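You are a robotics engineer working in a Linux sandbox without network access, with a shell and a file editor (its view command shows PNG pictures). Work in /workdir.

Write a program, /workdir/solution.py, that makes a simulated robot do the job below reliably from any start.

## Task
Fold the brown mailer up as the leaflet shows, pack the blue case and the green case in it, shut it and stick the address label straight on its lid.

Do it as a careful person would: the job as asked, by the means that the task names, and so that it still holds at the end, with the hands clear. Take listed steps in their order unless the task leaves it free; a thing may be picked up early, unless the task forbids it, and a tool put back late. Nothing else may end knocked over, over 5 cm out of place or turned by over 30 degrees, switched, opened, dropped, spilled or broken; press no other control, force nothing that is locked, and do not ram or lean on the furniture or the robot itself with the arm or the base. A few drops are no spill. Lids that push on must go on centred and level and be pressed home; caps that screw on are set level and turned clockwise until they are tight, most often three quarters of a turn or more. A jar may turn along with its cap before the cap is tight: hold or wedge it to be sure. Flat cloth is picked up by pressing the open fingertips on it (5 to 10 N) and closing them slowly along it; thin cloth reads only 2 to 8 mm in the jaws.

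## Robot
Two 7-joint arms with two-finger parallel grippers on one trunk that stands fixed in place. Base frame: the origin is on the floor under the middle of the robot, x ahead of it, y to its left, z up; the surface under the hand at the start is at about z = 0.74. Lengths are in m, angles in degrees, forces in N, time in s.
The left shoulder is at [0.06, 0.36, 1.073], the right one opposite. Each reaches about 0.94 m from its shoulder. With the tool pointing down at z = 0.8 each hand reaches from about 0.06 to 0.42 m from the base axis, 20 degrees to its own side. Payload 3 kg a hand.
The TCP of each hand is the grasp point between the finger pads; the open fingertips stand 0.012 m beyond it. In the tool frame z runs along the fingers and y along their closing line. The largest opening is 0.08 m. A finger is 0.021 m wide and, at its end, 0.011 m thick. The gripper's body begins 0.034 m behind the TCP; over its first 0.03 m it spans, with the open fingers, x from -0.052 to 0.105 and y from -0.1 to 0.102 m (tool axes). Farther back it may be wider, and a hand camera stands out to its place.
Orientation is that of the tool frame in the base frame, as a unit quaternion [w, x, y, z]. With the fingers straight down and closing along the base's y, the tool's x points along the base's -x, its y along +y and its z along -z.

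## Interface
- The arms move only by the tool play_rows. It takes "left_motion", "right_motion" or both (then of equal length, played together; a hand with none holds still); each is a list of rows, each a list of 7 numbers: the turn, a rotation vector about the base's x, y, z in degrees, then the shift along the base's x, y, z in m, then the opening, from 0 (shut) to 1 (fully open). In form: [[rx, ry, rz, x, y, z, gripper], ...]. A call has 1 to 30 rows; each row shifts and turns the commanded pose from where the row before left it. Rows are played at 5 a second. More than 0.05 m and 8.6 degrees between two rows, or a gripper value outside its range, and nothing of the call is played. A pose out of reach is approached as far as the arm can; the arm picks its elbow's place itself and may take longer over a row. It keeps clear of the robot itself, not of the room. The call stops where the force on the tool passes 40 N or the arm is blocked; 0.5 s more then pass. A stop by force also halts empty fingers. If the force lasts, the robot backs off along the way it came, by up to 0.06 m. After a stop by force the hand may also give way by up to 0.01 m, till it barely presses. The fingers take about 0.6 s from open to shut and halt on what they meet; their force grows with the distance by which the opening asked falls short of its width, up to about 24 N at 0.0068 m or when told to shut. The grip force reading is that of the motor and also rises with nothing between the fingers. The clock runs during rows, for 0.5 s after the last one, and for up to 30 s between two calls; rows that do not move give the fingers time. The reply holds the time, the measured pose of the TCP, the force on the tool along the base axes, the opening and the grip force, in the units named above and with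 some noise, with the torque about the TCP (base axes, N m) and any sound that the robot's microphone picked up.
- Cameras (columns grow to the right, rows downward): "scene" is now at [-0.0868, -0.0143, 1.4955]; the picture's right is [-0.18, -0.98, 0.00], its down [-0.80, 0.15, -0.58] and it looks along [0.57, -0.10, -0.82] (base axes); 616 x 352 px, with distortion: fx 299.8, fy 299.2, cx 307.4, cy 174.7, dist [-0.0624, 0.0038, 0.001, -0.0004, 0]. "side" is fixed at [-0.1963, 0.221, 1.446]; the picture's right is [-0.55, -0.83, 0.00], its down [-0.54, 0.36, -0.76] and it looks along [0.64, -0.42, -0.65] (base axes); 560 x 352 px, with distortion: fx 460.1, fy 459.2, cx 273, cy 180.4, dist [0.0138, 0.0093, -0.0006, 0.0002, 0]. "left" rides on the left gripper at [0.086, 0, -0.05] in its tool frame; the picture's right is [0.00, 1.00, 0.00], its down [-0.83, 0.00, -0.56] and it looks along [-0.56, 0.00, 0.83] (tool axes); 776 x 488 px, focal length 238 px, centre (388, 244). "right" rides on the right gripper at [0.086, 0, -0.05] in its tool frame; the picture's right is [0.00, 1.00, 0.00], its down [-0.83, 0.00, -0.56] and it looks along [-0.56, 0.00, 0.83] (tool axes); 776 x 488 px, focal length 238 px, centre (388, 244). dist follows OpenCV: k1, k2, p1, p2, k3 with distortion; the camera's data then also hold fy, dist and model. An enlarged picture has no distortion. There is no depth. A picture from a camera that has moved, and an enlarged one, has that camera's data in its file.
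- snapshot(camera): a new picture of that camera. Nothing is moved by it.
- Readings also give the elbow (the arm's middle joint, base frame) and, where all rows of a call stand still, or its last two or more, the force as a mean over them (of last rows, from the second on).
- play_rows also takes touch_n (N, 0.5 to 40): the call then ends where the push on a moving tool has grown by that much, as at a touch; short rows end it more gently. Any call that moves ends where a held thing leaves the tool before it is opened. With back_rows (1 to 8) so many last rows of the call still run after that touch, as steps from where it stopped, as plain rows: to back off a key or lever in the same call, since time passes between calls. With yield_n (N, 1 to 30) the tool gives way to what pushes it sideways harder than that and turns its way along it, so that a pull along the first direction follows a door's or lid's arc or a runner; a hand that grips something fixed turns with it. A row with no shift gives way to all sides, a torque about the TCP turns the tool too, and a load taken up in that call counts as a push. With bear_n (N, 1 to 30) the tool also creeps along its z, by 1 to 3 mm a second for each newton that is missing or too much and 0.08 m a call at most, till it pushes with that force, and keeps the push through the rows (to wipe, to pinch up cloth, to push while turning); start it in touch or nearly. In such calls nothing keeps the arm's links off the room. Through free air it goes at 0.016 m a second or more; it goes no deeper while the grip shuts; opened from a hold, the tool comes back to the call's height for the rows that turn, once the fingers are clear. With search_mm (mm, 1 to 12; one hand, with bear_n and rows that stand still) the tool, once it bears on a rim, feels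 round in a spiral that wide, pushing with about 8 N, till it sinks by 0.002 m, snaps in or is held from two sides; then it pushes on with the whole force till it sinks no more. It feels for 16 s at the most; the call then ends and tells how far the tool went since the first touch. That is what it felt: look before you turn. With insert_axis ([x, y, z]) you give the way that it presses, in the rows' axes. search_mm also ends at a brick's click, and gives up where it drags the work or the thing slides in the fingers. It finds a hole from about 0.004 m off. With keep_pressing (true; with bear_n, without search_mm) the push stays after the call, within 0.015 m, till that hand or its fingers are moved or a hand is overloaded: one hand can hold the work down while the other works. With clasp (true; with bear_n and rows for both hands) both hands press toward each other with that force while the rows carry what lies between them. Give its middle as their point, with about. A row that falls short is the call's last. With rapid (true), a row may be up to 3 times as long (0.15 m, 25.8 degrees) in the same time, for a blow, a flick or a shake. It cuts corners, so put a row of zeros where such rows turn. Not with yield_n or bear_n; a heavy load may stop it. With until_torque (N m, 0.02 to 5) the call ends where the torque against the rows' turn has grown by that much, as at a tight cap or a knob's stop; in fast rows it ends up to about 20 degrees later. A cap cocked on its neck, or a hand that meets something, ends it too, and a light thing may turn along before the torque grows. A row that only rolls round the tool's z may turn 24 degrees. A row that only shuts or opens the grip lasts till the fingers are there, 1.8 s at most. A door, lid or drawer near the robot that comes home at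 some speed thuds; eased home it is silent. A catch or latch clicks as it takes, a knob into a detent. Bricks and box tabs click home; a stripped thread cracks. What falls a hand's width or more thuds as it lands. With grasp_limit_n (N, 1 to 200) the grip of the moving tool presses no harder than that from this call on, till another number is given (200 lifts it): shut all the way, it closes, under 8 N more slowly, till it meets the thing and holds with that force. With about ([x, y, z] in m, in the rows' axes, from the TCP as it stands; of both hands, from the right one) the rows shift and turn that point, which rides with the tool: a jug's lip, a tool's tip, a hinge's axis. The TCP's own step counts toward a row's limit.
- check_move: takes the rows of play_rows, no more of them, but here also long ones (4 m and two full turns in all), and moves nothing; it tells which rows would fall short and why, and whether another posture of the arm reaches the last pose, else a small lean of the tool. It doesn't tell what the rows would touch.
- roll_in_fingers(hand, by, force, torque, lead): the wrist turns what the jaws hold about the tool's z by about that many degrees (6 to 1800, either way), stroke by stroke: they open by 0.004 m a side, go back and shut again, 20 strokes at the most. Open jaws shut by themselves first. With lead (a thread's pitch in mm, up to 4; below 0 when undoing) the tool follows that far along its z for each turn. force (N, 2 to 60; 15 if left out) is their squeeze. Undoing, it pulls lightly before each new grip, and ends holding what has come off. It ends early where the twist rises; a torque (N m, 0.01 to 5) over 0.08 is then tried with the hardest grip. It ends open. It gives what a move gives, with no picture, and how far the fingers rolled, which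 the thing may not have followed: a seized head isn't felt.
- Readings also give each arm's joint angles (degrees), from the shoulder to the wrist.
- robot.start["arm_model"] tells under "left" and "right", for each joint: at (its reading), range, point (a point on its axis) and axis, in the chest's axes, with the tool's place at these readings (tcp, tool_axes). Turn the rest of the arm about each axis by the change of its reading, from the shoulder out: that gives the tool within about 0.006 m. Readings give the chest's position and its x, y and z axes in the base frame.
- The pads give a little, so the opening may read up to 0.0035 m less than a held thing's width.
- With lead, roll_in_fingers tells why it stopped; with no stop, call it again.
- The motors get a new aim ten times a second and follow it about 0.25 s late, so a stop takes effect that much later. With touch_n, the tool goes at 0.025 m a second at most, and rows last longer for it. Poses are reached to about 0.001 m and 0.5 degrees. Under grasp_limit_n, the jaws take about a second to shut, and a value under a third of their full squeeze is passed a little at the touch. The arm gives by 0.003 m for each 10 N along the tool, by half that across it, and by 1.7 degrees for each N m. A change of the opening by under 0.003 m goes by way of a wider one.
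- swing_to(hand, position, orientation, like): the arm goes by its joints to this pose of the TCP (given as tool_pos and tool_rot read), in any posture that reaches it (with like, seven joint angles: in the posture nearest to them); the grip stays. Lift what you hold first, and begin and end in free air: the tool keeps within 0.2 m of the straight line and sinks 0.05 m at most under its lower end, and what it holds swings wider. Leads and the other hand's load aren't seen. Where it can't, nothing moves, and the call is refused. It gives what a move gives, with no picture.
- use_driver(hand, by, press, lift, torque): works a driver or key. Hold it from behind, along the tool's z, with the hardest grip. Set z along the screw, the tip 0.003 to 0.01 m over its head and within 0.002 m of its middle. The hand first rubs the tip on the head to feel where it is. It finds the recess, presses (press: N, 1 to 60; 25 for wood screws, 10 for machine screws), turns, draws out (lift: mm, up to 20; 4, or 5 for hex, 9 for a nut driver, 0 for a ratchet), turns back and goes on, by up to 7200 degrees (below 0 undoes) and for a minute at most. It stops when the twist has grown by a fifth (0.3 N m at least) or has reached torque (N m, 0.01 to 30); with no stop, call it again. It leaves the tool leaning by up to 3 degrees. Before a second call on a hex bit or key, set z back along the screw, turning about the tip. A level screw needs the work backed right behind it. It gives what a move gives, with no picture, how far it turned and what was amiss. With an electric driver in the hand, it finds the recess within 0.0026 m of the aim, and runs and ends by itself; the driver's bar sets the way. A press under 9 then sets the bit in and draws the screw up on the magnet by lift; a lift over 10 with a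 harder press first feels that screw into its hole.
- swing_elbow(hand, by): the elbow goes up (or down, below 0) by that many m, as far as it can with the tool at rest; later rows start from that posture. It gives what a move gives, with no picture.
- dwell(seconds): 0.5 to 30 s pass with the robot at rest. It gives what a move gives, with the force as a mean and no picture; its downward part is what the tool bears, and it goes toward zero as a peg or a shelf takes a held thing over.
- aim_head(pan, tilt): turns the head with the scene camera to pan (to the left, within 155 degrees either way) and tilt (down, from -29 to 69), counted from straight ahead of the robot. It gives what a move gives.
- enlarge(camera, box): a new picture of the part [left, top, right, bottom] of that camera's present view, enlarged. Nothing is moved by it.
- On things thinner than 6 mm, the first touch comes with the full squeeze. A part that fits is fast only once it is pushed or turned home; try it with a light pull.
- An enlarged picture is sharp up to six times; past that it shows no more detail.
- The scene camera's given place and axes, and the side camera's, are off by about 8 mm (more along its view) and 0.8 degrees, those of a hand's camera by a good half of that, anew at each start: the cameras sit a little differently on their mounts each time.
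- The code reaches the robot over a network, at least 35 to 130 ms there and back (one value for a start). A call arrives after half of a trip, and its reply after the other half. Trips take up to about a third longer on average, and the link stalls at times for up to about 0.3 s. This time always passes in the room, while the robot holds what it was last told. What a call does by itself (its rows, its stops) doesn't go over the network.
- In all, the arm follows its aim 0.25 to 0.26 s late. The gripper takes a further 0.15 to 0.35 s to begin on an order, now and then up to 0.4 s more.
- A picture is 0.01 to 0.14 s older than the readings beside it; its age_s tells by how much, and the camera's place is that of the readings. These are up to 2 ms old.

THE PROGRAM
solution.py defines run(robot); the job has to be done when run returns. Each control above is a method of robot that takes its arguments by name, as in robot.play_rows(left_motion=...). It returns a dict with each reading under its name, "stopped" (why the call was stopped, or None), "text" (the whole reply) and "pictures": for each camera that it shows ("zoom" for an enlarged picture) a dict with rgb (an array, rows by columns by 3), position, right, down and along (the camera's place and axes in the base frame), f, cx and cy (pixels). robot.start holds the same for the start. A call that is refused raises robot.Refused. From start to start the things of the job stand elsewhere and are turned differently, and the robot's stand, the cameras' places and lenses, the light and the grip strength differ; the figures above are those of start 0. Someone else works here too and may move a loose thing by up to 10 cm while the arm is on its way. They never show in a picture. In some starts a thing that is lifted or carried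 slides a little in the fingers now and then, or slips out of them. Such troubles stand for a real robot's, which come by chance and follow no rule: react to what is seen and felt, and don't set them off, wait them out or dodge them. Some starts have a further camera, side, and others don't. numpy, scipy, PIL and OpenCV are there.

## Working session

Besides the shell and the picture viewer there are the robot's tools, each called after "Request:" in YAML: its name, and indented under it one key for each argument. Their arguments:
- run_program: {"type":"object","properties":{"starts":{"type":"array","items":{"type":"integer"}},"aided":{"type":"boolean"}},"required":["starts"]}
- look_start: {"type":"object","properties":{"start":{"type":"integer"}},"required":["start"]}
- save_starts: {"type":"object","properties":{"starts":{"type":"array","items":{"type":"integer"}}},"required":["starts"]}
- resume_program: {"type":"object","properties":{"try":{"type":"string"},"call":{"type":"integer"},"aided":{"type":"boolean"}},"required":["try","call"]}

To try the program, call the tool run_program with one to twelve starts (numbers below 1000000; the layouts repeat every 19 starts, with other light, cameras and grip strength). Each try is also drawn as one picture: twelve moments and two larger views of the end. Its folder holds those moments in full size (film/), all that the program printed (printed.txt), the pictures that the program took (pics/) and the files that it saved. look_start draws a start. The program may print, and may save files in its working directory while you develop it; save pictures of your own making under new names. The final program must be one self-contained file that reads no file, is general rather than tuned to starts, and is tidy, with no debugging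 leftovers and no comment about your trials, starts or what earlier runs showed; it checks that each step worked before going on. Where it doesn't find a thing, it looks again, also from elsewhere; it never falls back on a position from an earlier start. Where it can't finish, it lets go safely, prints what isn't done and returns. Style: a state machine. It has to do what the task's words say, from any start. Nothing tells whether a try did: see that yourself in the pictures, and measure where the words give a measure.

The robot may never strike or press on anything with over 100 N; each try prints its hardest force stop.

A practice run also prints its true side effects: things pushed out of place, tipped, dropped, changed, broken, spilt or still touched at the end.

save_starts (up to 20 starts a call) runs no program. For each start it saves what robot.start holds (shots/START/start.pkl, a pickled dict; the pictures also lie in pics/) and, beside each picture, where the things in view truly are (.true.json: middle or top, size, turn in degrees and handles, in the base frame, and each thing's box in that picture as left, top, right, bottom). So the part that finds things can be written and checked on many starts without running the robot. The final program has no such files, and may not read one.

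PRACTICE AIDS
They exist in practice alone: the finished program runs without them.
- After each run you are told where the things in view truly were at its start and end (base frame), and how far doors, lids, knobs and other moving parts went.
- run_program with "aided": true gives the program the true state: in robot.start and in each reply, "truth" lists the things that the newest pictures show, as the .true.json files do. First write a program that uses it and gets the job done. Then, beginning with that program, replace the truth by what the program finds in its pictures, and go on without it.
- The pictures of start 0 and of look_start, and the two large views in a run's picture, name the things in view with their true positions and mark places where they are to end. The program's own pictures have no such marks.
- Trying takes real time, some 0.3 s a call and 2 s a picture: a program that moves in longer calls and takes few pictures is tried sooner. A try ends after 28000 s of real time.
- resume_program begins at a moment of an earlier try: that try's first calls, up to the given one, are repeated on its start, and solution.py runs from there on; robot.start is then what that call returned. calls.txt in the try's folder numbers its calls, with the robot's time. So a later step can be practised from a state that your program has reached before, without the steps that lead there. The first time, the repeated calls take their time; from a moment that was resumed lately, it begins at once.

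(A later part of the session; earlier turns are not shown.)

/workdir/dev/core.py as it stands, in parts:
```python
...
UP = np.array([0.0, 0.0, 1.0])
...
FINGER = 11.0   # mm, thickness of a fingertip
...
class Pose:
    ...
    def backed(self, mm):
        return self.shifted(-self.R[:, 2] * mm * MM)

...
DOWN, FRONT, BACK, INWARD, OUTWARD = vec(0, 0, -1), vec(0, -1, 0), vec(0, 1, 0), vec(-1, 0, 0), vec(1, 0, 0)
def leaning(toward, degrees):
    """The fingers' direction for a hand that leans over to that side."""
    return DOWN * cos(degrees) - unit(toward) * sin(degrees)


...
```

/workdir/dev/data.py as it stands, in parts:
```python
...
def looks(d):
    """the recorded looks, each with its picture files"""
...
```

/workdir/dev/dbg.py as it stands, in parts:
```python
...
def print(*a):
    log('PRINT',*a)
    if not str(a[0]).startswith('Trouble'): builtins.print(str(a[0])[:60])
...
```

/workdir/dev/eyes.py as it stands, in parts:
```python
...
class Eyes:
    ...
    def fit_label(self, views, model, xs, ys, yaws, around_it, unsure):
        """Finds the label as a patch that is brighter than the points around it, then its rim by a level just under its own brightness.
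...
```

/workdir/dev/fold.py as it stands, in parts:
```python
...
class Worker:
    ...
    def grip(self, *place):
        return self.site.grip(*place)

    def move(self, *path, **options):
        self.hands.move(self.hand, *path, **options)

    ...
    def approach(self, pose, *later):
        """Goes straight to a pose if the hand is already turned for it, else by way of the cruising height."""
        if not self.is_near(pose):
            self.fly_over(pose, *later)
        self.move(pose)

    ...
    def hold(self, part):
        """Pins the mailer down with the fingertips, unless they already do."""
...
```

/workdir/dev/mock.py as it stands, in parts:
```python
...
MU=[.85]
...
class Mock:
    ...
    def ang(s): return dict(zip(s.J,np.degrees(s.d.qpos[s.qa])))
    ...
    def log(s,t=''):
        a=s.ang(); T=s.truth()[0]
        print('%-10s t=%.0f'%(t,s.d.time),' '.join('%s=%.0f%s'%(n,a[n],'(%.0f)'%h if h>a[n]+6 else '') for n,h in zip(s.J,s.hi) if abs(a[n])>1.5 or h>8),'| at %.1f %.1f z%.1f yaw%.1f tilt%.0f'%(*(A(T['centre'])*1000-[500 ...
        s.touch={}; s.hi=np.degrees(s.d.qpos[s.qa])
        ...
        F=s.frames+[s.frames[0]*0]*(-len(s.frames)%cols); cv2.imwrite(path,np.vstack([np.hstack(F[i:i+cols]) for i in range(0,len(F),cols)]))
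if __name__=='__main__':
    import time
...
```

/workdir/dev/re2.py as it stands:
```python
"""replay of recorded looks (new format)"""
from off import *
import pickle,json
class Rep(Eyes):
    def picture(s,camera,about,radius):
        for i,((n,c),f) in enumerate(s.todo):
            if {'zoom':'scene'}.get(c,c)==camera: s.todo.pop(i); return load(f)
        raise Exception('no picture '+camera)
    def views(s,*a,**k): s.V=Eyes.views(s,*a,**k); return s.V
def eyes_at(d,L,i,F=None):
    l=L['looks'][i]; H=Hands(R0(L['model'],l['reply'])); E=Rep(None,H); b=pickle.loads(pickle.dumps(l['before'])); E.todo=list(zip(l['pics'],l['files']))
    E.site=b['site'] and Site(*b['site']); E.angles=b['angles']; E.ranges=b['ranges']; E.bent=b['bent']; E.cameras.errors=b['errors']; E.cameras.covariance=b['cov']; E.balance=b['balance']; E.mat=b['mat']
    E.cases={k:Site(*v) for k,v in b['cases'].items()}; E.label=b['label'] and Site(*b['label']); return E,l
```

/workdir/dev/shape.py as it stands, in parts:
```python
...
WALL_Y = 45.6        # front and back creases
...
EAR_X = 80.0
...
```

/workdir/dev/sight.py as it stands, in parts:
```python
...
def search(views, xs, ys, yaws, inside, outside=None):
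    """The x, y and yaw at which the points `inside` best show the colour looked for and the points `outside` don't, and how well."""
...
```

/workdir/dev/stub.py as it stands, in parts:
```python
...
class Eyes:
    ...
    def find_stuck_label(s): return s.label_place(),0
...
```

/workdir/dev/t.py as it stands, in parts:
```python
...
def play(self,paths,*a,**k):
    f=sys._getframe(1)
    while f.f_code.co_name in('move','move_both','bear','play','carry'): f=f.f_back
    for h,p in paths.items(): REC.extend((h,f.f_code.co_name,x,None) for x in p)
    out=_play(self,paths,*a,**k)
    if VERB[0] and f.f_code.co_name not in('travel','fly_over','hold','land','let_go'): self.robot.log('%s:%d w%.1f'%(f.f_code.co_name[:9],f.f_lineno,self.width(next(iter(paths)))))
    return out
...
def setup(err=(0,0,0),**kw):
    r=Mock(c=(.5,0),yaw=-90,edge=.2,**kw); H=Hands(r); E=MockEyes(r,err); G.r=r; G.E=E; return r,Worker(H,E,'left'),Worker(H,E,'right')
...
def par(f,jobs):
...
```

```bash
cd /workdir/dev; mkdir -p ../data/069; cp -r ../runs/069_start* ../data/069/; cat sum.sh sec.sh; grep -h "Trouble" ../data/069/*/log.txt | cut -c1-200 | sort | uniq -c; ./sec.sh 069 28 LABEL 0 230
```

```text
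#!/bin/bash
r=$1; shift; for k in "$@"; do echo "== $k"; grep -E "PRINT|PEEK|walls" /workdir/runs/${r}_start$k/log.txt | grep -v -E "^PRINT (SURVEY|Not done|CLEAR)" | sed 's/^PRINT //; s/; the commanded pose.*//; s/(the readings are from after the stop)//; s/^Trouble [^:]*:/  !/; s/hand was stopped: stopped in//; s/the force on the tool passed its limit at//' | cut -c1-${W:-150}; done
#!/bin/bash
# sec.sh run start STATE nth : one section of a log
awk -v s="===== $3 " -v n="${4:-1}" 'index($0,"=====")==1{on=0; if(index($0,s)==1){c++; if(c==n||n==0) on=1}} on' /workdir/runs/$1_start$2/log.txt | grep -v -E "STALE|^PRINT [A-Z_]+ t" | sed 's/<[a-z_]*:[0-9]*//; s/ stale:.*//; s/; the commanded pose.*//; s/(the readings are from after the stop)//' | cut -c1-${5:-200}
      1 PRINT Trouble clearing the cases off the work place: the left hand was stopped: stopped in row 6 (left hand): the held thing left the tool; the commanded pose is now the measured one
      1 PRINT Trouble finding the things: the green case is not in sight
      5 PRINT Trouble folding the right ears in: the back ear is jammed
     10 PRINT Trouble folding the right ears in: the front ear is jammed
      3 PRINT Trouble packing the cases: the case is not between the fingers
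      1 PRINT Trouble packing the cases: the left hand was stopped: stopped in row 3 (left hand): the held thing left the tool; the commanded pose is now the measured one
      1 PRINT Trouble packing the cases: the left hand was stopped: stopped in row 7 (left hand): the held thing left the tool; the commanded pose is now the measured one
      1 PRINT Trouble raising the front wall: the front wall stands at only 1 degrees
      2 PRINT Trouble raising the front wall: the front wall stands at only 14 degrees
      1 PRINT Trouble raising the front wall: the front wall stands at only 22 degrees
      1 PRINT Trouble sticking the label on: the right hand was stopped: stopped in row 2 (right hand): the held thing left the tool; the commanded pose is now the measured one
===== LABEL call 733
734 t967 let_go:1113 L p[-111 -15 85.3] F[0 0 0] w51.7 stops so far: 2, the hardest at 40 N
735 t969 rise:1037 L p[-112 -13 251.5] F[ 0 -1  0] w79.5 stops so far: 2, the hardest at 40 N
736 t973 swing:237 L p[-485 -37 280.9] F[ 1 -1  0] w79.5 q[ -8 -28  11 154   6  54 -47] stops so far: 2, the hardest at 40 N
   find_label 95 #738 m0.91 cpu1.7 () [ 548.5 -438.6] -117.6 err [-0.5  0.4] 0.4 z75 tilt0
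739 t982 rise:1037 R p[14 -23 249.1] F[0 0 0] w59.6 stops so far: 2, the hardest at 40 N
740 t986 swing:237 R p[277 46 153.3] F[-1  1 -1] w59.6 q[  -8    4   -1  148  -80   19 -174] stops so far: 2, the hardest at 40 N
   find_label 96 #742 m0.86 cpu2.0 () [ 548.7 -438. ] -117.6 err [-0.3  1. ] 0.4 z75 tilt0
743 t989 take_label:1560 R p[275 46 118.7] F[ 0 -1  1] w59.6 stops so far: 2, the hardest at 40 N
   find_label 97 #745 m0.75 cpu2.2 () [ 548.8 -439.4] -117.9 err [-0.2 -0.4] 0.1 z75 tilt0
746 t994 take_label:1562 R p[290 58 83.6] F[0 0 0] w59.6 stops so far: 2, the hardest at 40 N
747 t995 take_label:1564 R p[290 58 83.9] F[ 0 -2 -1] w43.6 stops so far: 2, the hardest at 40 N
748 t996 take_label:1564 R p[288 53 87.5] F[0 0 0] w29.7 stops so far: 2, the hardest at 40 N
749 t998 take_label:1564 L p[-485 -37 280.8] F[-1  1  0] w79.5 q[ -8 -28  11 154   6  54 -47] R p[287 51 89.0] F[0 0 0] w16.2 q[  -8   15   -3  141  -98   18 -155] right joints allow a turn about the tool's z of: [270.0, -50.0] st
PRINT Trouble sticking the label on: the right hand was stopped: stopped in row 2 (right hand): the held thing left the tool
750 t999 draw_off:1072 L p[-485 -37 280.8] F[0 1 0] w79.5 q[ -8 -28  11 154   6  54 -47] R p[287 51 89.0] F[ 0  0 -1] w16.2 q[  -8   15   -3  141  -98   18 -155] left joints allow a turn about the tool's z of: [210.0, -210.0] stop
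751 t1000 draw_off:1072 L p[-485 -37 280.8] F[ 0  0 -1] w79.5 stops so far: 2, the hardest at 40 N
752 t1001 draw_off:1072 L p[-485 -37 332.9] F[0 0 0] w79.5 stops so far: 2, the hardest at 40 N
753 t1003 draw_off:1072 L p[-486 -37 361.9] F[ 1 -1 -1] w79.5 stops so far: 2, the hardest at 40 N
754 t1004 draw_off:1072 R p[287 51 89.0] F[0 1 0] w24.3 stops so far: 2, the hardest at 40 N
755 t1006 draw_off:1072 R p[267 35 132.5] F[0 0 0] w24.3 stops so far: 2, the hardest at 40 N
756 t1007 draw_off:1072 R p[266 33 162.7] F[0 0 0] w24.3 stops so far: 2, the hardest at 40 N
===== LABEL call 756
757 t1008 rise:1037 L p[-486 -37 361.9] F[0 0 0] w79.5 stops so far: 2, the hardest at 40 N
758 t1010 swing:237 L p[-484 -37 281.4] F[1 0 0] w79.5 q[ -7 -28  10 154   6  54 -47] stops so far: 2, the hardest at 40 N
PRINT label [ 44.9 -10.5] 0.6 rise -4.3
   find_stuck_label 98 #761 m0.96/0.42 cpu0.4 @476 -144 -89.0 fw=86 bw=92 lid=89 tuck=88 lfe=93 lbe=93 low=90 lwt=95 liw=85 llw=100 rfe=90 rbe=93 row=90 rwt=98 riw=85 rlw=95 rise -4.3 () [ 466.5 -189.1] -88.4 err [-84.5 249.9] 31.
```

```bash
cd /workdir/dev; grep -c "is jammed" ../data/069/*/log.txt; grep -h "find_stuck_label" ../data/06[89]/*/log.txt | grep -o " m[0-9./]*" | awk -F/ '{print $NF}' | sort | tr '\n' ' '; echo; grep -h "find_label" ../data/06[89]/*/log.txt | grep -o " m[0-9./]*" | sort | tr '\n' ' '; echo; grep -B1 -h "is jammed" ../data/069/*/log.txt | grep -v "^--" | grep -v PRINT | sed 's/ L p.* R p/ R p/; s/ q\[[^]]*\]//; s/right joints allow[^]]*\]//; s/left joints allow[^]]*\]//' | cut -c1-260; python lk.py 069 28 98
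```

```text
../data/069/069_start21/log.txt:0
../data/069/069_start25/log.txt:2
../data/069/069_start27/log.txt:1
../data/069/069_start28/log.txt:0
../data/069/069_start29/log.txt:3
../data/069/069_start30/log.txt:1
../data/069/069_start31/log.txt:2
../data/069/069_start34/log.txt:1
../data/069/069_start36/log.txt:1
../data/069/069_start37/log.txt:2
../data/069/069_start42/log.txt:1
../data/069/069_start52/log.txt:1
0.38 0.42 0.54 0.60 0.67 0.68 0.70 0.76 0.79 0.84 0.84 0.89 0.90 0.91 0.91 0.91 0.91 0.92 0.92 0.92 0.92 0.92 0.92 0.93 0.93 0.93 0.93 0.93 0.93 0.93 0.93 0.93 0.93 0.93 0.94 0.94 0.94 0.94 0.94 0.94 0.95 0.96 
 m0.39  m0.72  m0.75  m0.77  m0.81  m0.85  m0.85  m0.85  m0.86  m0.87  m0.87  m0.88  m0.89  m0.91  m0.91  m0.91  m0.91  m0.91  m0.91  m0.91  m0.91  m0.91  m0.91  m0.91  m0.91  m0.91  m0.91  m0.91  m0.91  m0.91  m0.91  m0.91  m0.91  m0.91  m0.92  m0.92  m0.92  m0.92  m0.92  m0.92  m0.93  m0.93  m0.93  m0.93  m0.93  m0.93  m0.93  m0.93  m0.93  m0.93  m0.93  m0.93  m0.93  m0.94  m0.94  m0.94  m0.94  m0.94  m0.94  m0.94  m0.94  m0.95  m0.95 
```

View /tmp/m.png

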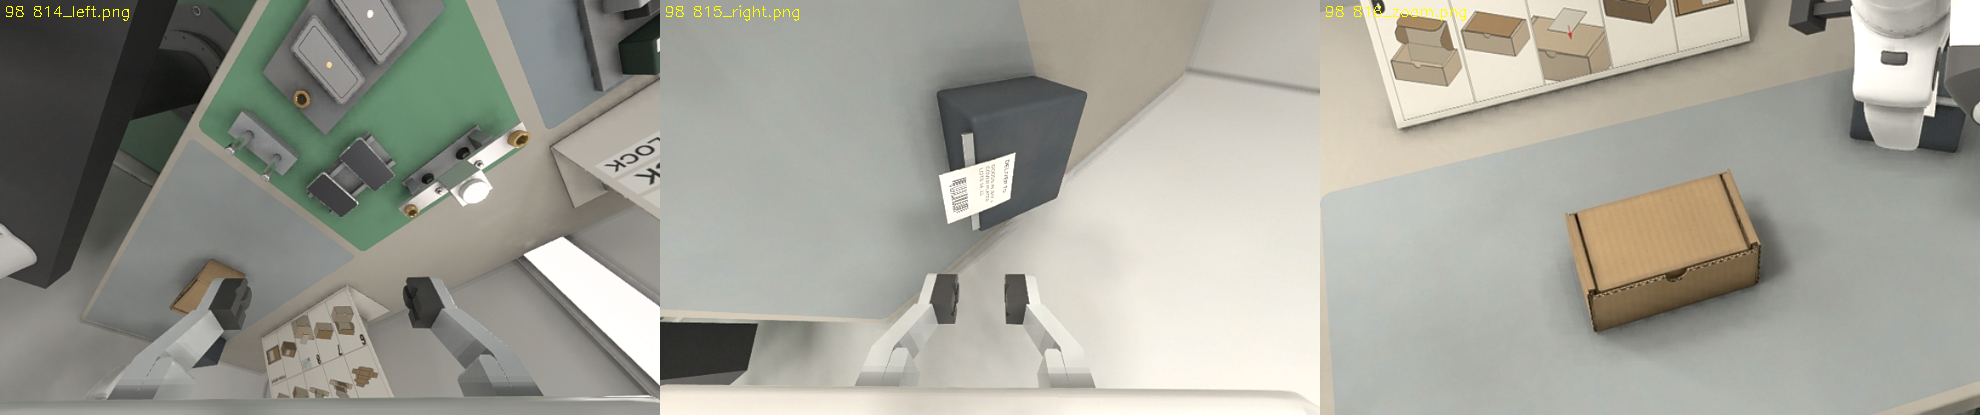

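```bash
cd /workdir/dev; grep -h -B2 "is jammed" ../data/069/*/log.txt | grep "fold_ear" | sed 's/ L p.* R p/ R p/; s/ q\[[^]]*\]//; s/right joints allow[^]]*\]\]*//; s/left joints allow[^]]*\]\]*//' | cut -c1-260; ./sec.sh 069 29 RIGHT_EARS 0 200 | sed 's/ L p.* R p/ R p/'
cat > v11.py <<'EOF'
from re2 import *
import off
def go(d):
    L=looks(d); out=[]; S=[]
    def search2(*a):
        r=search(*a); S.append(r[1]); return r
    g=Eyes.fit_label.__globals__; old=g['search']; g['search']=search2
    for i,l in enumerate(L['looks']):
        if l['kind']=='find_stuck_label':
            E,l=eyes_at(d,L,i); s,h=E.find_stuck_label(); out.append('%.2f'%S[-1])
    g['search']=old
    return d[-8:]+' '+' '.join(out)
from multiprocessing import Pool
for r in Pool(2).imap(go,sorted(glob.glob(sys.argv[1]))): print(r,end='; ')
EOF
python v11.py '/workdir/data/06[89]/*'
```

```text
266 t360 fold_ear:1286<fold_ears:1913 R p[111 -57 36.5] F[-1 -3  1] w45.9  stopped in row 13 (right hand): the force on the tool changed by as much as was asked; the commanded pose now lies on the row's line, as far along as the tool got
289 t387 fold_ear:1286<fold_ears:1913 R p[114 61 36.4] F[3 0 0] w46.0  stopped in row 13 (right hand): the force on the tool changed by as much as was asked; the commanded pose now lies on the row's line, as far along as the tool got
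348 t455 fold_ear:1286<fold_ears:1913 R p[114 -58 36.6] F[-1 -1 -1] w45.9  stopped in row 12 (right hand): the force on the tool changed by as much as was asked; the commanded pose now lies on the row's line, as far along as the tool got
384 t523 fold_ear:1286<fold_ears:1913 R p[113 -59 34.8] F[ 1 -4  3] w45.1  stopped in row 12 (right hand): the force on the tool changed by as much as was asked; the commanded pose now lies on the row's line, as far along as the tool got
394 t536 fold_ear:1286<fold_ears:1913 R p[111 -55 37.3] F[ 1 -1  0] w46.2  stopped in row 13 (right hand): the force on the tool changed by as much as was asked; the commanded pose now lies on the row's line, as far along as the tool got
417 t562 fold_ear:1286<fold_ears:1913 R p[114 62 35.6] F[2 1 1] w46.2  stopped in row 13 (right hand): the force on the tool changed by as much as was asked; the commanded pose now lies on the row's line, as far along as the tool got
376 t525 fold_ear:1286<fold_ears:1913 R p[111 60 37.3] F[1 1 1] w45.9  stopped in row 13 (right hand): the force on the tool changed by as much as was asked; the commanded pose now lies on the row's line, as far along as the tool got
302 t422 fold_ear:1286<fold_ears:1913 R p[113 -57 35.3] F[-1 -2  0] w45.1  stopped in row 12 (right hand): the force on the tool changed by as much as was asked; the commanded pose now lies on the row's line, as far along as the tool got
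325 t449 fold_ear:1286<fold_ears:1913 R p[113 59 35.6] F[0 1 0] w46.0  stopped in row 13 (right hand): the force on the tool changed by as much as was asked; the commanded pose now lies on the row's line, as far along as the tool got
355 t510 fold_ear:1286<fold_ears:1913 R p[111 -58 36.7] F[ 2 -3  1] w45.6  stops so far: 1, the hardest at 40 N stopped in row 12 (right hand): the force on the tool changed by as much as was asked; the commanded pose now lies on the row's line, as far along a
321 t445 fold_ear:1286<fold_ears:1913 R p[110 60 35.9] F[2 2 0] w45.4  stopped in row 14 (right hand): the force on the tool changed by as much as was asked; the commanded pose now lies on the row's line, as far along as the tool got
286 t370 fold_ear:1286<fold_ears:1913 R p[113 -59 37.4] F[ 3 -3  2] w45.6  stops so far: 1, the hardest at 40 N stopped in row 12 (right hand): the force on the tool changed by as much as was asked; the commanded pose now lies on the row's line, as far along a
296 t382 fold_ear:1286<fold_ears:1913 R p[110 -56 33.9] F[1 1 0] w45.7  stops so far: 1, the hardest at 40 N stopped in row 12 (right hand): the force on the tool changed by as much as was asked; the commanded pose now lies on the row's line, as far along as t
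366 t463 fold_ear:1286<fold_ears:1913 R p[113 -60 34.4] F[ 0 -2  2] w45.3  stops so far: 2, the hardest at 40 N stopped in row 12 (right hand): the force on the tool changed by as much as was asked; the commanded pose now lies on the row's line, as far along a
353 t488 fold_ear:1286<fold_ears:1913 R p[111 -59 37.1] F[ 3 -1  0] w45.4  stopped in row 12 (right hand): the force on the tool changed by as much as was asked; the commanded pose now lies on the row's line, as far along as the tool got
===== RIGHT_EARS call 375
376 t512 rise:1037 R p[27 -124 245.1] F[ 0 -1  0] w45.3
377 t516 swing:237 R p[144 -7 251.9] F[ 0  0 -1] w45.3 q[  0  -4  16 145  82  58  46]
378 t517 approach:1057 R p[141 -7 45.1] F[0 0 1] w45.3
379 t518 fold_ear:1282 R p[144 -113 47.4] F[0 0 0] w45.3
   look 46 #382 m0.98 cpu0.3 @480 34 -90.5 fw=83 bw=79 lid=5 lfe=-13 lbe=-14 rfe=-14 rbe=-12
383 t520 fold_ear:1285 R p[120 -114 34.6] F[ 1 -1  0] w45.3
384 t523 fold_ear:1286 R p[113 -59 34.8] F[ 1 -4  3] w45.1 q[ -1  30  22 141 104  48   8] right joints allow a turn about the 
PRINT Trouble folding the right ears in: the front ear is jammed
385 t525 draw_off:1072 R p[114 -58 36.0] F[ 1 -4  4] w52.7
386 t526 draw_off:1072 R p[155 -56 60.9] F[0 0 0] w53.1
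387 t528 draw_off:1072 R p[156 -58 90.8] F[0 0 0] w53.1
===== RIGHT_EARS call 387
388 t529 approach:1057 R p[146 -2 52.6] F[-1  0  0] w46.2
389 t530 fold_ear:1282 R p[144 -106 53.0] F[ 0 -1 -1] w46.2
   look 47 #392 m0.98/0.97 cpu0.6 @483 35 -89.0 fw=84 bw=79 lid=5 lfe=-14 lbe=-14 rfe=10 rbe=-12
393 t532 fold_ear:1285 R p[120 -107 37.0] F[0 0 1] w46.2
394 t536 fold_ear:1286 R p[111 -55 37.3] F[ 1 -1  0] w46.2 q[ -1  31  22 139 100  49  10] right joints allow a turn about the 
PRINT Trouble folding the right ears in: the front ear is jammed
395 t537 draw_off:1072 R p[112 -56 38.3] F[ 1 -2  0] w54.0
396 t539 draw_off:1072 R p[156 -56 60.8] F[-1  0  0] w54.1
397 t540 draw_off:1072 R p[157 -55 87.5] F[-2 -1  0] w54.1
===== RIGHT_EARS call 397
398 t542 approach:1057 R p[147 -4 47.3] F[ 0  0 -1] w46.0
399 t543 fold_ear:1282 R p[148 -113 51.5] F[0 0 0] w46.0
   look 48 #402 m0.98/0.98 cpu0.6 @487 36 -88.3 fw=84 bw=79 lid=5 lfe=-13 lbe=-15 rfe=29 rbe=-12
403 t544 fold_ear:1285 R p[119 -110 33.7] F[0 0 0] w46.0
404 t549 fold_ear:1286 R p[82 -64 36.7] F[1 1 0] w46.3
405 t551 fold_ear:1289 R p[81 -48 37.5] F[ 2 -1  0] w6.5
406 t553 fold_ear:1290 R p[103 -37 34.6] F[-1  0 -1] w52.4
407 t555 fold_ear:1291 R p[147 -40 49.7] F[0 1 0] w52.4
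   look 49 #410 m0.97 cpu0.4 @486 36 -88.3 fw=86 bw=76 lid=4 lfe=-14 lbe=-14 rfe=92 rbe=-12
411 t556 approach:1057 R p[146 6 49.5] F[0 1 0] w46.2
412 t558 fold_ear:1282 R p[144 112 48.9] F[0 0 0] w46.2
   look 50 #415 m0.98 cpu0.3 @486 36 -88.3 fw=85 bw=76 lid=4 lfe=-14 lbe=-14 rfe=92 rbe=-13
416 t559 fold_ear:1285 R p[119 114 32.9] F[ 0  0 -1] w46.2
417 t562 fold_ear:1286 R p[114 62 35.6] F[2 1 1] w46.2 q[ -1  40  19 120  85  48  25] right joints allow a turn about the tool
PRINT Trouble folding the right ears in: the back ear is jammed
418 t564 draw_off:1072 R p[115 64 37.0] F[3 2 1] w53.7
419 t566 draw_off:1072 R p[156 62 57.4] F[-1 -1  0] w53.9
420 t567 draw_off:1072 R p[157 61 88.8] F[-1  0  0] w53.9
===== RIGHT_EARS call 420
421 t568 approach:1057 R p[144 8 49.9] F[0 0 0] w45.7
422 t570 fold_ear:1282 R p[141 110 47.8] F[0 0 0] w45.7
   look 51 #425 m0.98/0.98 cpu0.4 @485 36 -88.6 fw=84 bw=84 lid=6 lfe=-14 lbe=-13 rfe=91 rbe=14
426 t571 fold_ear:1285 R p[116 112 36.3] F[1 0 0] w45.7
427 t576 fold_ear:1286 R p[80 66 40.5] F[ 1 -1  0] w46.0
428 t578 fold_ear:1289 R p[80 49 40.9] F[-1  0  0] w6.2
429 t580 fold_ear:1290 R p[100 40 34.9] F[0 0 0] w52.2
430 t582 fold_ear:1291 R p[147 40 52.1] F[0 0 0] w52.2
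   look 52 #433 m0.96/0.96 cpu0.5 @487 37 -87.9 fw=85 bw=85 lid=4 lfe=-16 lbe=-13 rfe=91 rbe=93
_start19 0.63 0.64; _start20 0.58 0.58; _start22 0.51 0.47; _start24 0.59 0.60; _start25 ; _start26 0.63 0.63; _start28 ; _start32 0.63 0.63; _start33 0.57 0.57; _start34 ; _start35 0.58 0.57; 8_start4 0.57 0.57; _start21 0.47 0.48; _start25 0.68 0.67; _start27 0.59 0.62; _start28 0.10 0.16; _start29 0.58 0.59; _start30 0.54 0.48; _start31 0.58 0.57; _start34 0.67 0.70; _start36 0.57 0.57; _start37 0.55 0.50; _start42 0.56 0.57; _start52 0.64 0.62; 
```

```bash
cd /workdir/dev; sed -n 1,125p mock.py | cut -c1-260
```

```text
"""Offline mock: blank with plastic creases + two floating compliant hands, robot-like API."""
import numpy as np, mujoco, cv2, ast
from scipy.spatial.transform import Rotation as Rot
A=np.array
def arc(cx,cy,r,a0,a1,n=4): return [(cx+r*np.cos(a),cy+r*np.sin(a)) for a in np.radians(np.linspace(a0,a1,n))]
def rect(x0,x1,y0,y1): return [(x0,y0),(x1,y0),(x1,y1),(x0,y1)]
MU=[.85]
P={}  # name: parent, pivot, axis, polys, crease length
P['base']=(None,None,None,[rect(-74.5,74.5,-45.6,45.6)]+[[(s*x,y) for x,y in q] for s in(1,-1) for q in(rect(74.5,83.2,11,45.6),rect(74.5,83.2,-45.6,-11),rect(79.5,83.2,-11,11))],0)
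P['fw']=('base',(0,-45.6),(-1,0),[rect(-80,-11,-103.5,-45.6),rect(11,80,-103.5,-45.6),rect(-11,11,-93,-45.6)],160)
P['bw']=('base',(0,45.6),(1,0),[rect(-80,80,45.6,103.6)],160)
P['lid']=('bw',(0,103.6),(1,0),[rect(-72,72,103.6,191.2)],144)
P['tuck']=('lid',(0,191.2),(1,0),[[(-67.5,191.2),(67.5,191.2)]+arc(47.5,222,20,0,90)+arc(-47.5,222,20,90,180)],135)
for s,n in((1,'r'),(-1,'l')):
    m=lambda q:[(s*x,y) for x,y in q]
    ear=[(80,49),(121,49),(121,86),(97,101.5),(80,101.5)]
    P[n+'fe']=('fw',(s*80,-75),(0,-s),[m([(x,-y) for x,y in ear])],52)
    P[n+'be']=('bw',(s*80,75),(0,-s),[m(ear)],52)
    P[n+'ow']=('base',(s*83.2,0),(0,-s),[m(rect(83.2,141.3,-46.5,46.5))],91)
    P[n+'wt']=(n+'ow',(s*141.3,0),(0,-s),[m(rect(141.3,148,-42.5,42.5))],85)
    P[n+'iw']=(n+'wt',(s*148,0),(0,-s),[m([(148,-42.3),(204.5,-39.5),(204.5,39.5),(148,42.3)]),m(rect(204.5,207.5,-9,9))],85)
    P[n+'w']=('lid',(s*72,145),(0,-s),[m([(72,106),(88,111),(103,121),(114,132),(121,143),(121,167),(72,184)])],78)
FULL={'fw':'front wall','bw':'back wall','lid':'lid','tuck':'tuck flap'}
for n,w in(('r','right'),('l','left')): FULL.update({n+'fe':w+' front ear',n+'be':w+' back ear',n+'ow':w+' outer wall',n+'wt':w+' wall top',n+'iw':w+' inner wall',n+'w':w+' lid wing'})
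SETX=[0,14,21,31,40,58,88,113,132,141,147,180,400]; SETY=[0,0,4,10,15.5,27,44.5,59,72,78,83,104,320]
MX=[0,6,12,21,40,88,147,400]; MY=[0,.042,.065,.095,.135,.185,.23,.26]
def vs(v): return ' '.join('%.6f'%x for x in np.ravel(v))
def build(c,yaw,edge,cases):
    meshes=[]
    def mesh(v): meshes.append('<mesh name="m%d" vertex="%s"/>'%(len(meshes),vs(A(v)/1000))); return 'm%d'%(len(meshes)-1)
    def panel(n):
        par,piv,ax,polys,L=P[n]
        s='<body name="%s" %s>'%(n,'pos="%f %f 0.7415" euler="0 0 %f"'%(c[0],c[1],yaw) if par is None else '')
        s+='<joint type="free" damping="0.00002"/>' if par is None else '<joint name="%s" pos="%s" axis="%s" armature="0.00001" damping="%f" range="-170 178"/>'%(n,vs(A([*piv,0])/1000),vs([*ax,0]),L*1e-5)
        for i,q in enumerate(polys): s+='<geom name="%s.%d" type="mesh" mesh="%s" density="150" friction="0.45" rgba=".8 .6 .38 1"/>'%(n,i,mesh([(x,y,z) for x,y in q for z in(-1.5,1.5)]))
        if n=='base': s+='<site name="rslot" pos=".0765 0 0" size=".001"/><site name="lslot" pos="-.0765 0 0" size=".001"/>'
        if n[1:]=='iw': s+='<site name="%s" pos="%f 0 0" size=".001"/>'%(n,.206 if n[0]=='r' else -.206)
        return s+''.join(panel(k) for k in P if P[k][0]==n)+'</body>'
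    def hand(h,y):
        g=lambda n,v,col,mu=MU[0]:'<body gravcomp="1"><geom name="%s.%s" type="mesh" mesh="%s" mass=".001" priority="1" friction="%f .004" condim="4" rgba="%s 1" contype="%d" conaffinity="%d"/></body>'%(h,n,mesh(v),mu,col,2 if h=='left' else 4,5 if h=='left' e
        box=lambda x,y,z:[(a,b,c_) for a in x for b in y for c_ in z]
        s='<body name="%s" pos="0.45 %f 1.02" quat="0 0 1 0" gravcomp="1"><joint type="free"/><inertial pos="0 0 0" mass="3" diaginertia=".03 .03 .03"/>'%(h,y)
        s+=g('body',[(a*t,b*w,z) for t,w,z in((14,98,-34),(20,102,-40),(23,102,-60),(27,100,-85),(27,80,-110)) for a in(1,-1) for b in(1,-1)],'.9 .9 .9',.6)
        s+=g('block',box((-52,-20),(-13,13),(-46,-83)),'.6 .6 .9',.6)
        Rc=Rot.from_euler('y',-34,degrees=True).as_matrix()
        s+=g('cam',A(box((-12.5,12.5),(-12.5,12.5),(-12.5,12.5)))@Rc.T+[95,0,-67],'.9 .3 .3',.6)
        s+=g('stick',[(x,b,z+d) for x,z in((30,-97),(85,-72)) for b in(-6,6) for d in(-5,5)],'.5 .3 .3',.6)
        s+=g('link7',[(x,y_,z) for x,y_ in arc(0,0,45,0,330,12) for z in(-110,-260)],'.8 .8 .8',.6)
        for k in(1,-1):
            s+='<body name="%s%d" gravcomp="1"><joint name="%s%d" type="slide" axis="0 %d 0" range="0 .04" damping="60" armature=".5"/><inertial pos="0 0 0" mass=".05" diaginertia="1e-5 1e-5 1e-5"/>'%(h,k,h,k,k)
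            s+=g('fin%d'%k,[(a*t,k*y_,z) for t,ys,z in((8.75,(1.2,11),12),(10.5,(1.5,25),-23),(10.5,(1.5,26),-36)) for a in(1,-1) for y_ in ys],'.35 .35 .35')
            s+=g('pad%d'%k,box((-8.5,8.5),(0,8*k),(-6,11.2)),'.15 .15 .15')+'</body>'
        return s+'</body>'
    body=panel('base')+hand('left',.25)+hand('right',-.3)
    for i,(x,y,z,a) in enumerate(cases): body+='<body name="case%d" pos="%f %f %f" euler="0 0 %f"><freejoint/><geom name="case%d." type="box" size=".049 .026 .008" mass=".05" friction=".45" rgba="%s 1"/></body>'%(i,x,y,z,a,i,('.2 .3 .9','.2 .8 .4')[i])
    ex=''.join('<exclude body1="%s1" body2="%s-1"/>'%(h,h) for h in('left','right'))+'<exclude body1="row" body2="riw"/><exclude body1="low" body2="liw"/>'*0
    eq=''.join('<joint joint1="%s1" joint2="%s-1" solref=".004 1" solimp=".999 .9999 .001"/>'%(h,h) for h in('left','right'))
    eq+=''.join('<connect site1="%siw" site2="%sslot" active="false" solref=".01 1"/>'%(n,n) for n in 'rl')
    return mujoco.MjModel.from_xml_string('''<mujoco><option timestep="0.002" integrator="implicitfast" cone="elliptic" impratio="100"/>
<default><geom solref=".005 1" solimp=".98 .995 .001"/></default><asset>%s</asset><worldbody>
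<geom name="table." type="box" size=".4 .9 .02" pos="%f 0 .72" priority="1" friction=".3" rgba=".55 .62 .66 1"/>%s</worldbody><contact>%s</contact><equality>%s</equality></mujoco>'''%(''.join(meshes),edge+.4,body,ex,eq))
class Mock:
    class Refused(Exception): pass
    def __init__(s,c=(.5,0),yaw=-90,edge=.35,cases=(),law='plateau',seed=0,sets=None,gain=1,dahl=1.,now=None):
        s.m=m=build(c,yaw,edge,cases); s.d=d=mujoco.MjData(m); s.rng=np.random.default_rng(seed); s.law=law; s.nc=len(cases)
        s.J=[n for n in P if n!='base']; s.jid=A([m.joint(n).id for n in s.J]); s.qa=m.jnt_qposadr[s.jid]; s.L=A([P[n][4] for n in s.J])/160*gain
        s.peak=np.zeros(len(s.J))+14.; s.rest=np.zeros(len(s.J)); s.latch={'r':False,'l':False}
        for n,v in (sets or {}).items():
            i=s.J.index(n); s.rest[i]=v; s.peak[i]=max(14,np.interp(abs(v),SETY[1:],SETX[1:])); d.qpos[s.qa[i]]=np.radians(v)
        for n,v in (now or {}).items(): d.qpos[s.qa[s.J.index(n)]]=np.radians(v)
        s.dahl=np.sign(s.rest)*dahl; s.th=np.degrees(d.qpos[s.qa])
        s.H={}
        for h in('left','right'):
            b=m.body(h); da=m.jnt_dofadr[b.jntadr[0]]; m.dof_damping[da:da+3]=170; m.dof_damping[da+3:da+6]=2
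            f=[m.joint(h+k).id for k in('1','-1')]; d.qpos[m.jnt_qposadr[f]]=.04
            s.H[h]=dict(b=b.id,da=da,qa=m.jnt_qposadr[b.jntadr[0]],fq=m.jnt_qposadr[f],fd=m.jnt_dofadr[f],g=1.,lim=24.,keep=False,F=np.zeros(3),T=np.zeros(3),gf=0,off=np.zeros(3))
        for h,H in s.H.items(): H['p'],H['R']=s.pose(h); H['ap'],H['aR']=s.pose(h)
        s.frames=[]; s.film=0; s.touch={}; s.sounds=[]; s.hi=np.zeros(len(s.J)); s.view=dict(); s.maxF=0
        s.step(.3); s.start=s.reply(None); s.start['arm_model']=ast.literal_eval(open('/workdir/runs/002_start4/printed.txt').read().split('\n')[1]); s.start['pictures']={}
    def pose(s,h): b=s.H[h]['b']; return s.d.xpos[b].copy(),s.d.xmat[b].reshape(3,3).copy()
    def creases(s):
        th=np.degrees(s.d.qpos[s.qa]); s.hi=np.maximum(s.hi,th)
        s.peak=np.maximum(s.peak,abs(th)); e=s.peak-np.interp(s.peak,SETX,SETY)
        s.rest=np.clip(s.rest,th-e,th+e)
        band=.5+.1*abs(s.rest); s.dahl=np.clip(s.dahl-(th-s.th)/2.5,-1,1); s.th=th
        k=np.interp(s.peak,MX,MY)/(e+2*band)
        s.m.jnt_stiffness[s.jid]=k*s.L*57.3; s.m.qpos_spring[s.qa]=np.radians(s.rest+band*(s.dahl-np.sign(s.rest)))
        for i,n in enumerate('rl'):
            if not s.latch[n] and th[s.J.index(n+'iw')]>50 and np.linalg.norm(s.d.site_xpos[s.m.site(n+'iw').id]-s.d.site_xpos[s.m.site(n+'slot').id])<.003: s.latch[n]=True; s.sounds.append('a click'); s.d.eq_active[2+i]=1
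    def step(s,T,fn=None):
        m,d=s.m,s.d; n=max(1,int(round(T/.008))); e=np.zeros(3); q=np.zeros(4); q2=np.zeros(4)
        for i in range(n):
            if fn: fn((i+1)/n)
            for h,H in s.H.items():
                p,R=s.pose(h); H['ap']+=(H['p']-H['ap'])*.06; mujoco.mju_mat2Quat(q,(H['R']@H['aR'].T).ravel()); mujoco.mju_quat2Vel(e,q,1)
                mujoco.mju_axisAngle2Quat(q2,e/(np.linalg.norm(e)+1e-12),np.linalg.norm(e)*.06); M=np.zeros(9); mujoco.mju_quat2Mat(M,q2); H['aR']=M.reshape(3,3)@H['aR']
                mujoco.mju_mat2Quat(q,(H['aR']@R.T).ravel()); mujoco.mju_quat2Vel(e,q,1)
                F=2600*(H['ap']+H['off']-p); Tq=34*e; d.xfrc_applied[H['b']]=[*F,*Tq]; v=d.qvel[H['da']:H['da']+6]
                H['F']=H['F']*.8+.2*(170*v[:3]-F); H['T']=H['T']*.8+.2*(2*R@v[3:]-Tq)
                w=d.qpos[H['fq']].sum(); H['gf']=np.clip((H['g']*.08-w)*3500,-H['lim'],24); d.qfrc_applied[H['fd']]=H['gf']; m.dof_damping[H['fd']]=300
            s.creases()
            mujoco.mj_step(m,d,4)
            if i%5==0:
                f=np.zeros(6)
                for j in range(d.ncon):
                    a,b=sorted([m.geom(int(g)).name for g in d.contact[j].geom],key=lambda x:not x.startswith(('left','right')))
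                    if a.startswith(('left','right')):
                        mujoco.mj_contactForce(m,d,j,f); k=a[0].upper()+a.split('.')[1][:3]+'-'+(b if b.startswith(('left','right')) else b.split('.')[0]); s.touch[k]=max(s.touch.get(k,0),f[0])
            if s.film and d.time>=s.nextf: s.nextf+=s.film; s.shot()
    def ang(s): return dict(zip(s.J,np.degrees(s.d.qpos[s.qa])))
    def truth(s):
        b=s.m.body('base').id; R=s.d.xmat[b].reshape(3,3)
        T=[dict(name='brown mailer',centre=s.d.xpos[b].tolist(),yaw=np.degrees(np.arctan2(R[1,0],R[0,0])),tilt=np.degrees(np.arccos(min(1,R[2,2]))),exact=True)]
        for i in range(s.nc):
            b=s.m.body('case%d'%i).id; R=s.d.xmat[b].reshape(3,3); T.append(dict(name='case',centre=s.d.xpos[b].tolist(),yaw=np.degrees(np.arctan2(R[1,0],R[0,0]))))
        return T+[dict(name='brown mailer '+FULL[n],now=a) for n,a in s.ang().items()]
    def reply(s,stopped):
        r=dict(clock=round(s.d.time,1),stopped=stopped,text='\n'.join('sound: '+x for x in s.sounds),truth=s.truth(),pictures={}); s.sounds=[]
        r['chest position']=[0,0,1.0723]; r['chest axes']=np.eye(3).tolist()
        for h,H in s.H.items():
            p,R=s.pose(h); q=Rot.from_matrix(R).as_quat()
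            r.update({h+'_tool_pos':p-H['off'],h+'_tool_rot':[q[3],*q[:3]],h+'_force':H['F'].copy(),h+'_ft_torque':H['T'].copy(),h+'_gripper_width':s.d.qpos[H['fq']].sum(),h+'_gripper_force':abs(H['gf']),h+'_joint angles':H.get('q',[-30,0,0,120,0,50,0])})
        return r
    def reset(s,h): H=s.H[h]; H['p'],H['R']=s.pose(h); H['p']=H['p']-H['off']; H['keep']=False
```

```bash
cd /workdir/dev; sed -i 's/density="150" friction="0.45"/density="150" friction="%f"/; s/rgba=".8 .6 .38 1"\/>'"'"'%(n,i,mesh(\[(x,y,z) for x,y in q for z in(-1.5,1.5)\]))/rgba=".8 .6 .38 1"\/>'"'"'%(n,i,mesh([(x,y,z) for x,y in q for z in(-1.5,1.5)]),CARDMU[0])/; s/^MU=\[.85\]/MU=[.85]; CARDMU=[.45]; STIFF={}/' mock.py
sed -i 's|s.L=A(\[P\[n\]\[4\] for n in s.J\])/160\*gain|s.L=A([P[n][4]*STIFF.get(n[1:],1) for n in s.J])/160*gain|' mock.py; grep -c "CARDMU\|STIFF" mock.py
cat > t12.py <<'EOF'
from t import *
import mock,t
OLD=((28, 12), (28, 2), (27, -8), (25, -15), (21, -20), (16, -22), (10, -21), (3, -19), (-4, -18), (-11, -15))
O68=((33, 12), (33, 2), (32, -8), (30, -16), (26, -22), (20, -24), (13, -23), (5, -20), (-4, -18), (-11, -15))
SPI=((34, 12), (34, 2), (30, -8), (24, -14), (18, -18), (12, -20), (6, -20), (0, -19), (-5, -17), (-11, -15))
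def ear(name,z,cmu,stiff,dx,end,mu=1.0,wall=80,dy=0):
    mock.MU[0]=mu; mock.CARDMU[0]=cmu; mock.STIFF.update(fe=stiff,be=stiff); sweep=globals()[name]
    def at_ear(self,end,x,y,width,inner=False):
        return self.grip((EAR_X+x,end*(WALL_Y+6+y),np.interp(x,[-11,26],[35,z])),leaning(OUTWARD,np.interp(x,[-11,26],[67.5,60])),UP,width,FRONT*end,inner*(width+FINGER)/2)
    r,L,R=setup((dx,dy,0),sets=dict(fw=wall+4,bw=wall+4,lid=4,rfe=92 if end>0 else -13,rbe=-13,lbe=-13,lfe=-13),dahl=0)
    with contextlib.redirect_stdout(io.StringIO()): L.hold('flap'); r.log('held')
    f=partial(at_ear,R,end,width=46,inner=True); n='rbe' if end>0 else 'rfe'; w='bw' if end>0 else 'fw'
    R.approach(f(sweep[0][0],32).backed(30)); R.move(f(sweep[0][0],32)); out=[]
    mx=[0]; st=r.creases
    def cr(): st(); mx[0]=max(mx[0],np.linalg.norm(r.H['right']['F']))
    r.creases=cr; rows=[]
    R.hands.play({'right':[f(*at) for at in sweep]},step=7,touch_n=39); a=r.ang()
    print('maxF %.1f %s=%.0f %s peak %.0f'%(mx[0],n,a[n],w,r.hi[r.J.index(w)]),' '.join('%s:%.0f'%kv for kv in r.touch.items() if kv[1]>.15 and kv[0][0]=='R'))
if __name__=='__main__': par(ear,eval(sys.argv[1]))
EOF
timeout 560 python t12.py "[(n,z,c,s,0,-1) for c,s in ((.45,1),(.9,1),(.9,2),(.6,2)) for n,z in (('O68',35),('OLD',29),('SPI',26))]" | paste - -
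```

```text
3
('O68', 35, 0.45, 1, 0, -1)	maxF 6.2 rfe=138 fw peak 91 Rfin-rfe:4 Rpad-rfe:5
('OLD', 29, 0.45, 1, 0, -1)	maxF 7.2 rfe=137 fw peak 90 Rfin-rfe:5 Rpad-rfe:5
('SPI', 26, 0.45, 1, 0, -1)	maxF 5.3 rfe=132 fw peak 84 Rfin-rfe:4 Rpad-rfe:4
('O68', 35, 0.9, 1, 0, -1)	maxF 6.2 rfe=138 fw peak 91 Rfin-rfe:4 Rpad-rfe:5
('OLD', 29, 0.9, 1, 0, -1)	maxF 7.2 rfe=137 fw peak 90 Rfin-rfe:5 Rpad-rfe:5
('SPI', 26, 0.9, 1, 0, -1)	maxF 5.3 rfe=132 fw peak 84 Rfin-rfe:4 Rpad-rfe:4
('O68', 35, 0.9, 2, 0, -1)	maxF 10.3 rfe=127 fw peak 95 Rfin-rfe:8 Rpad-rfe:5
('OLD', 29, 0.9, 2, 0, -1)	maxF 12.4 rfe=122 fw peak 97 Rfin-rfe:10 Rpad-rfe:4
('SPI', 26, 0.9, 2, 0, -1)	maxF 9.6 rfe=122 fw peak 88 Rfin-rfe:8 Rpad-rfe:3
('O68', 35, 0.6, 2, 0, -1)	maxF 10.3 rfe=127 fw peak 95 Rfin-rfe:8 Rpad-rfe:5
('OLD', 29, 0.6, 2, 0, -1)	maxF 12.4 rfe=122 fw peak 97 Rfin-rfe:10 Rpad-rfe:4
('SPI', 26, 0.6, 2, 0, -1)	maxF 9.6 rfe=122 fw peak 88 Rfin-rfe:8 Rpad-rfe:3
```

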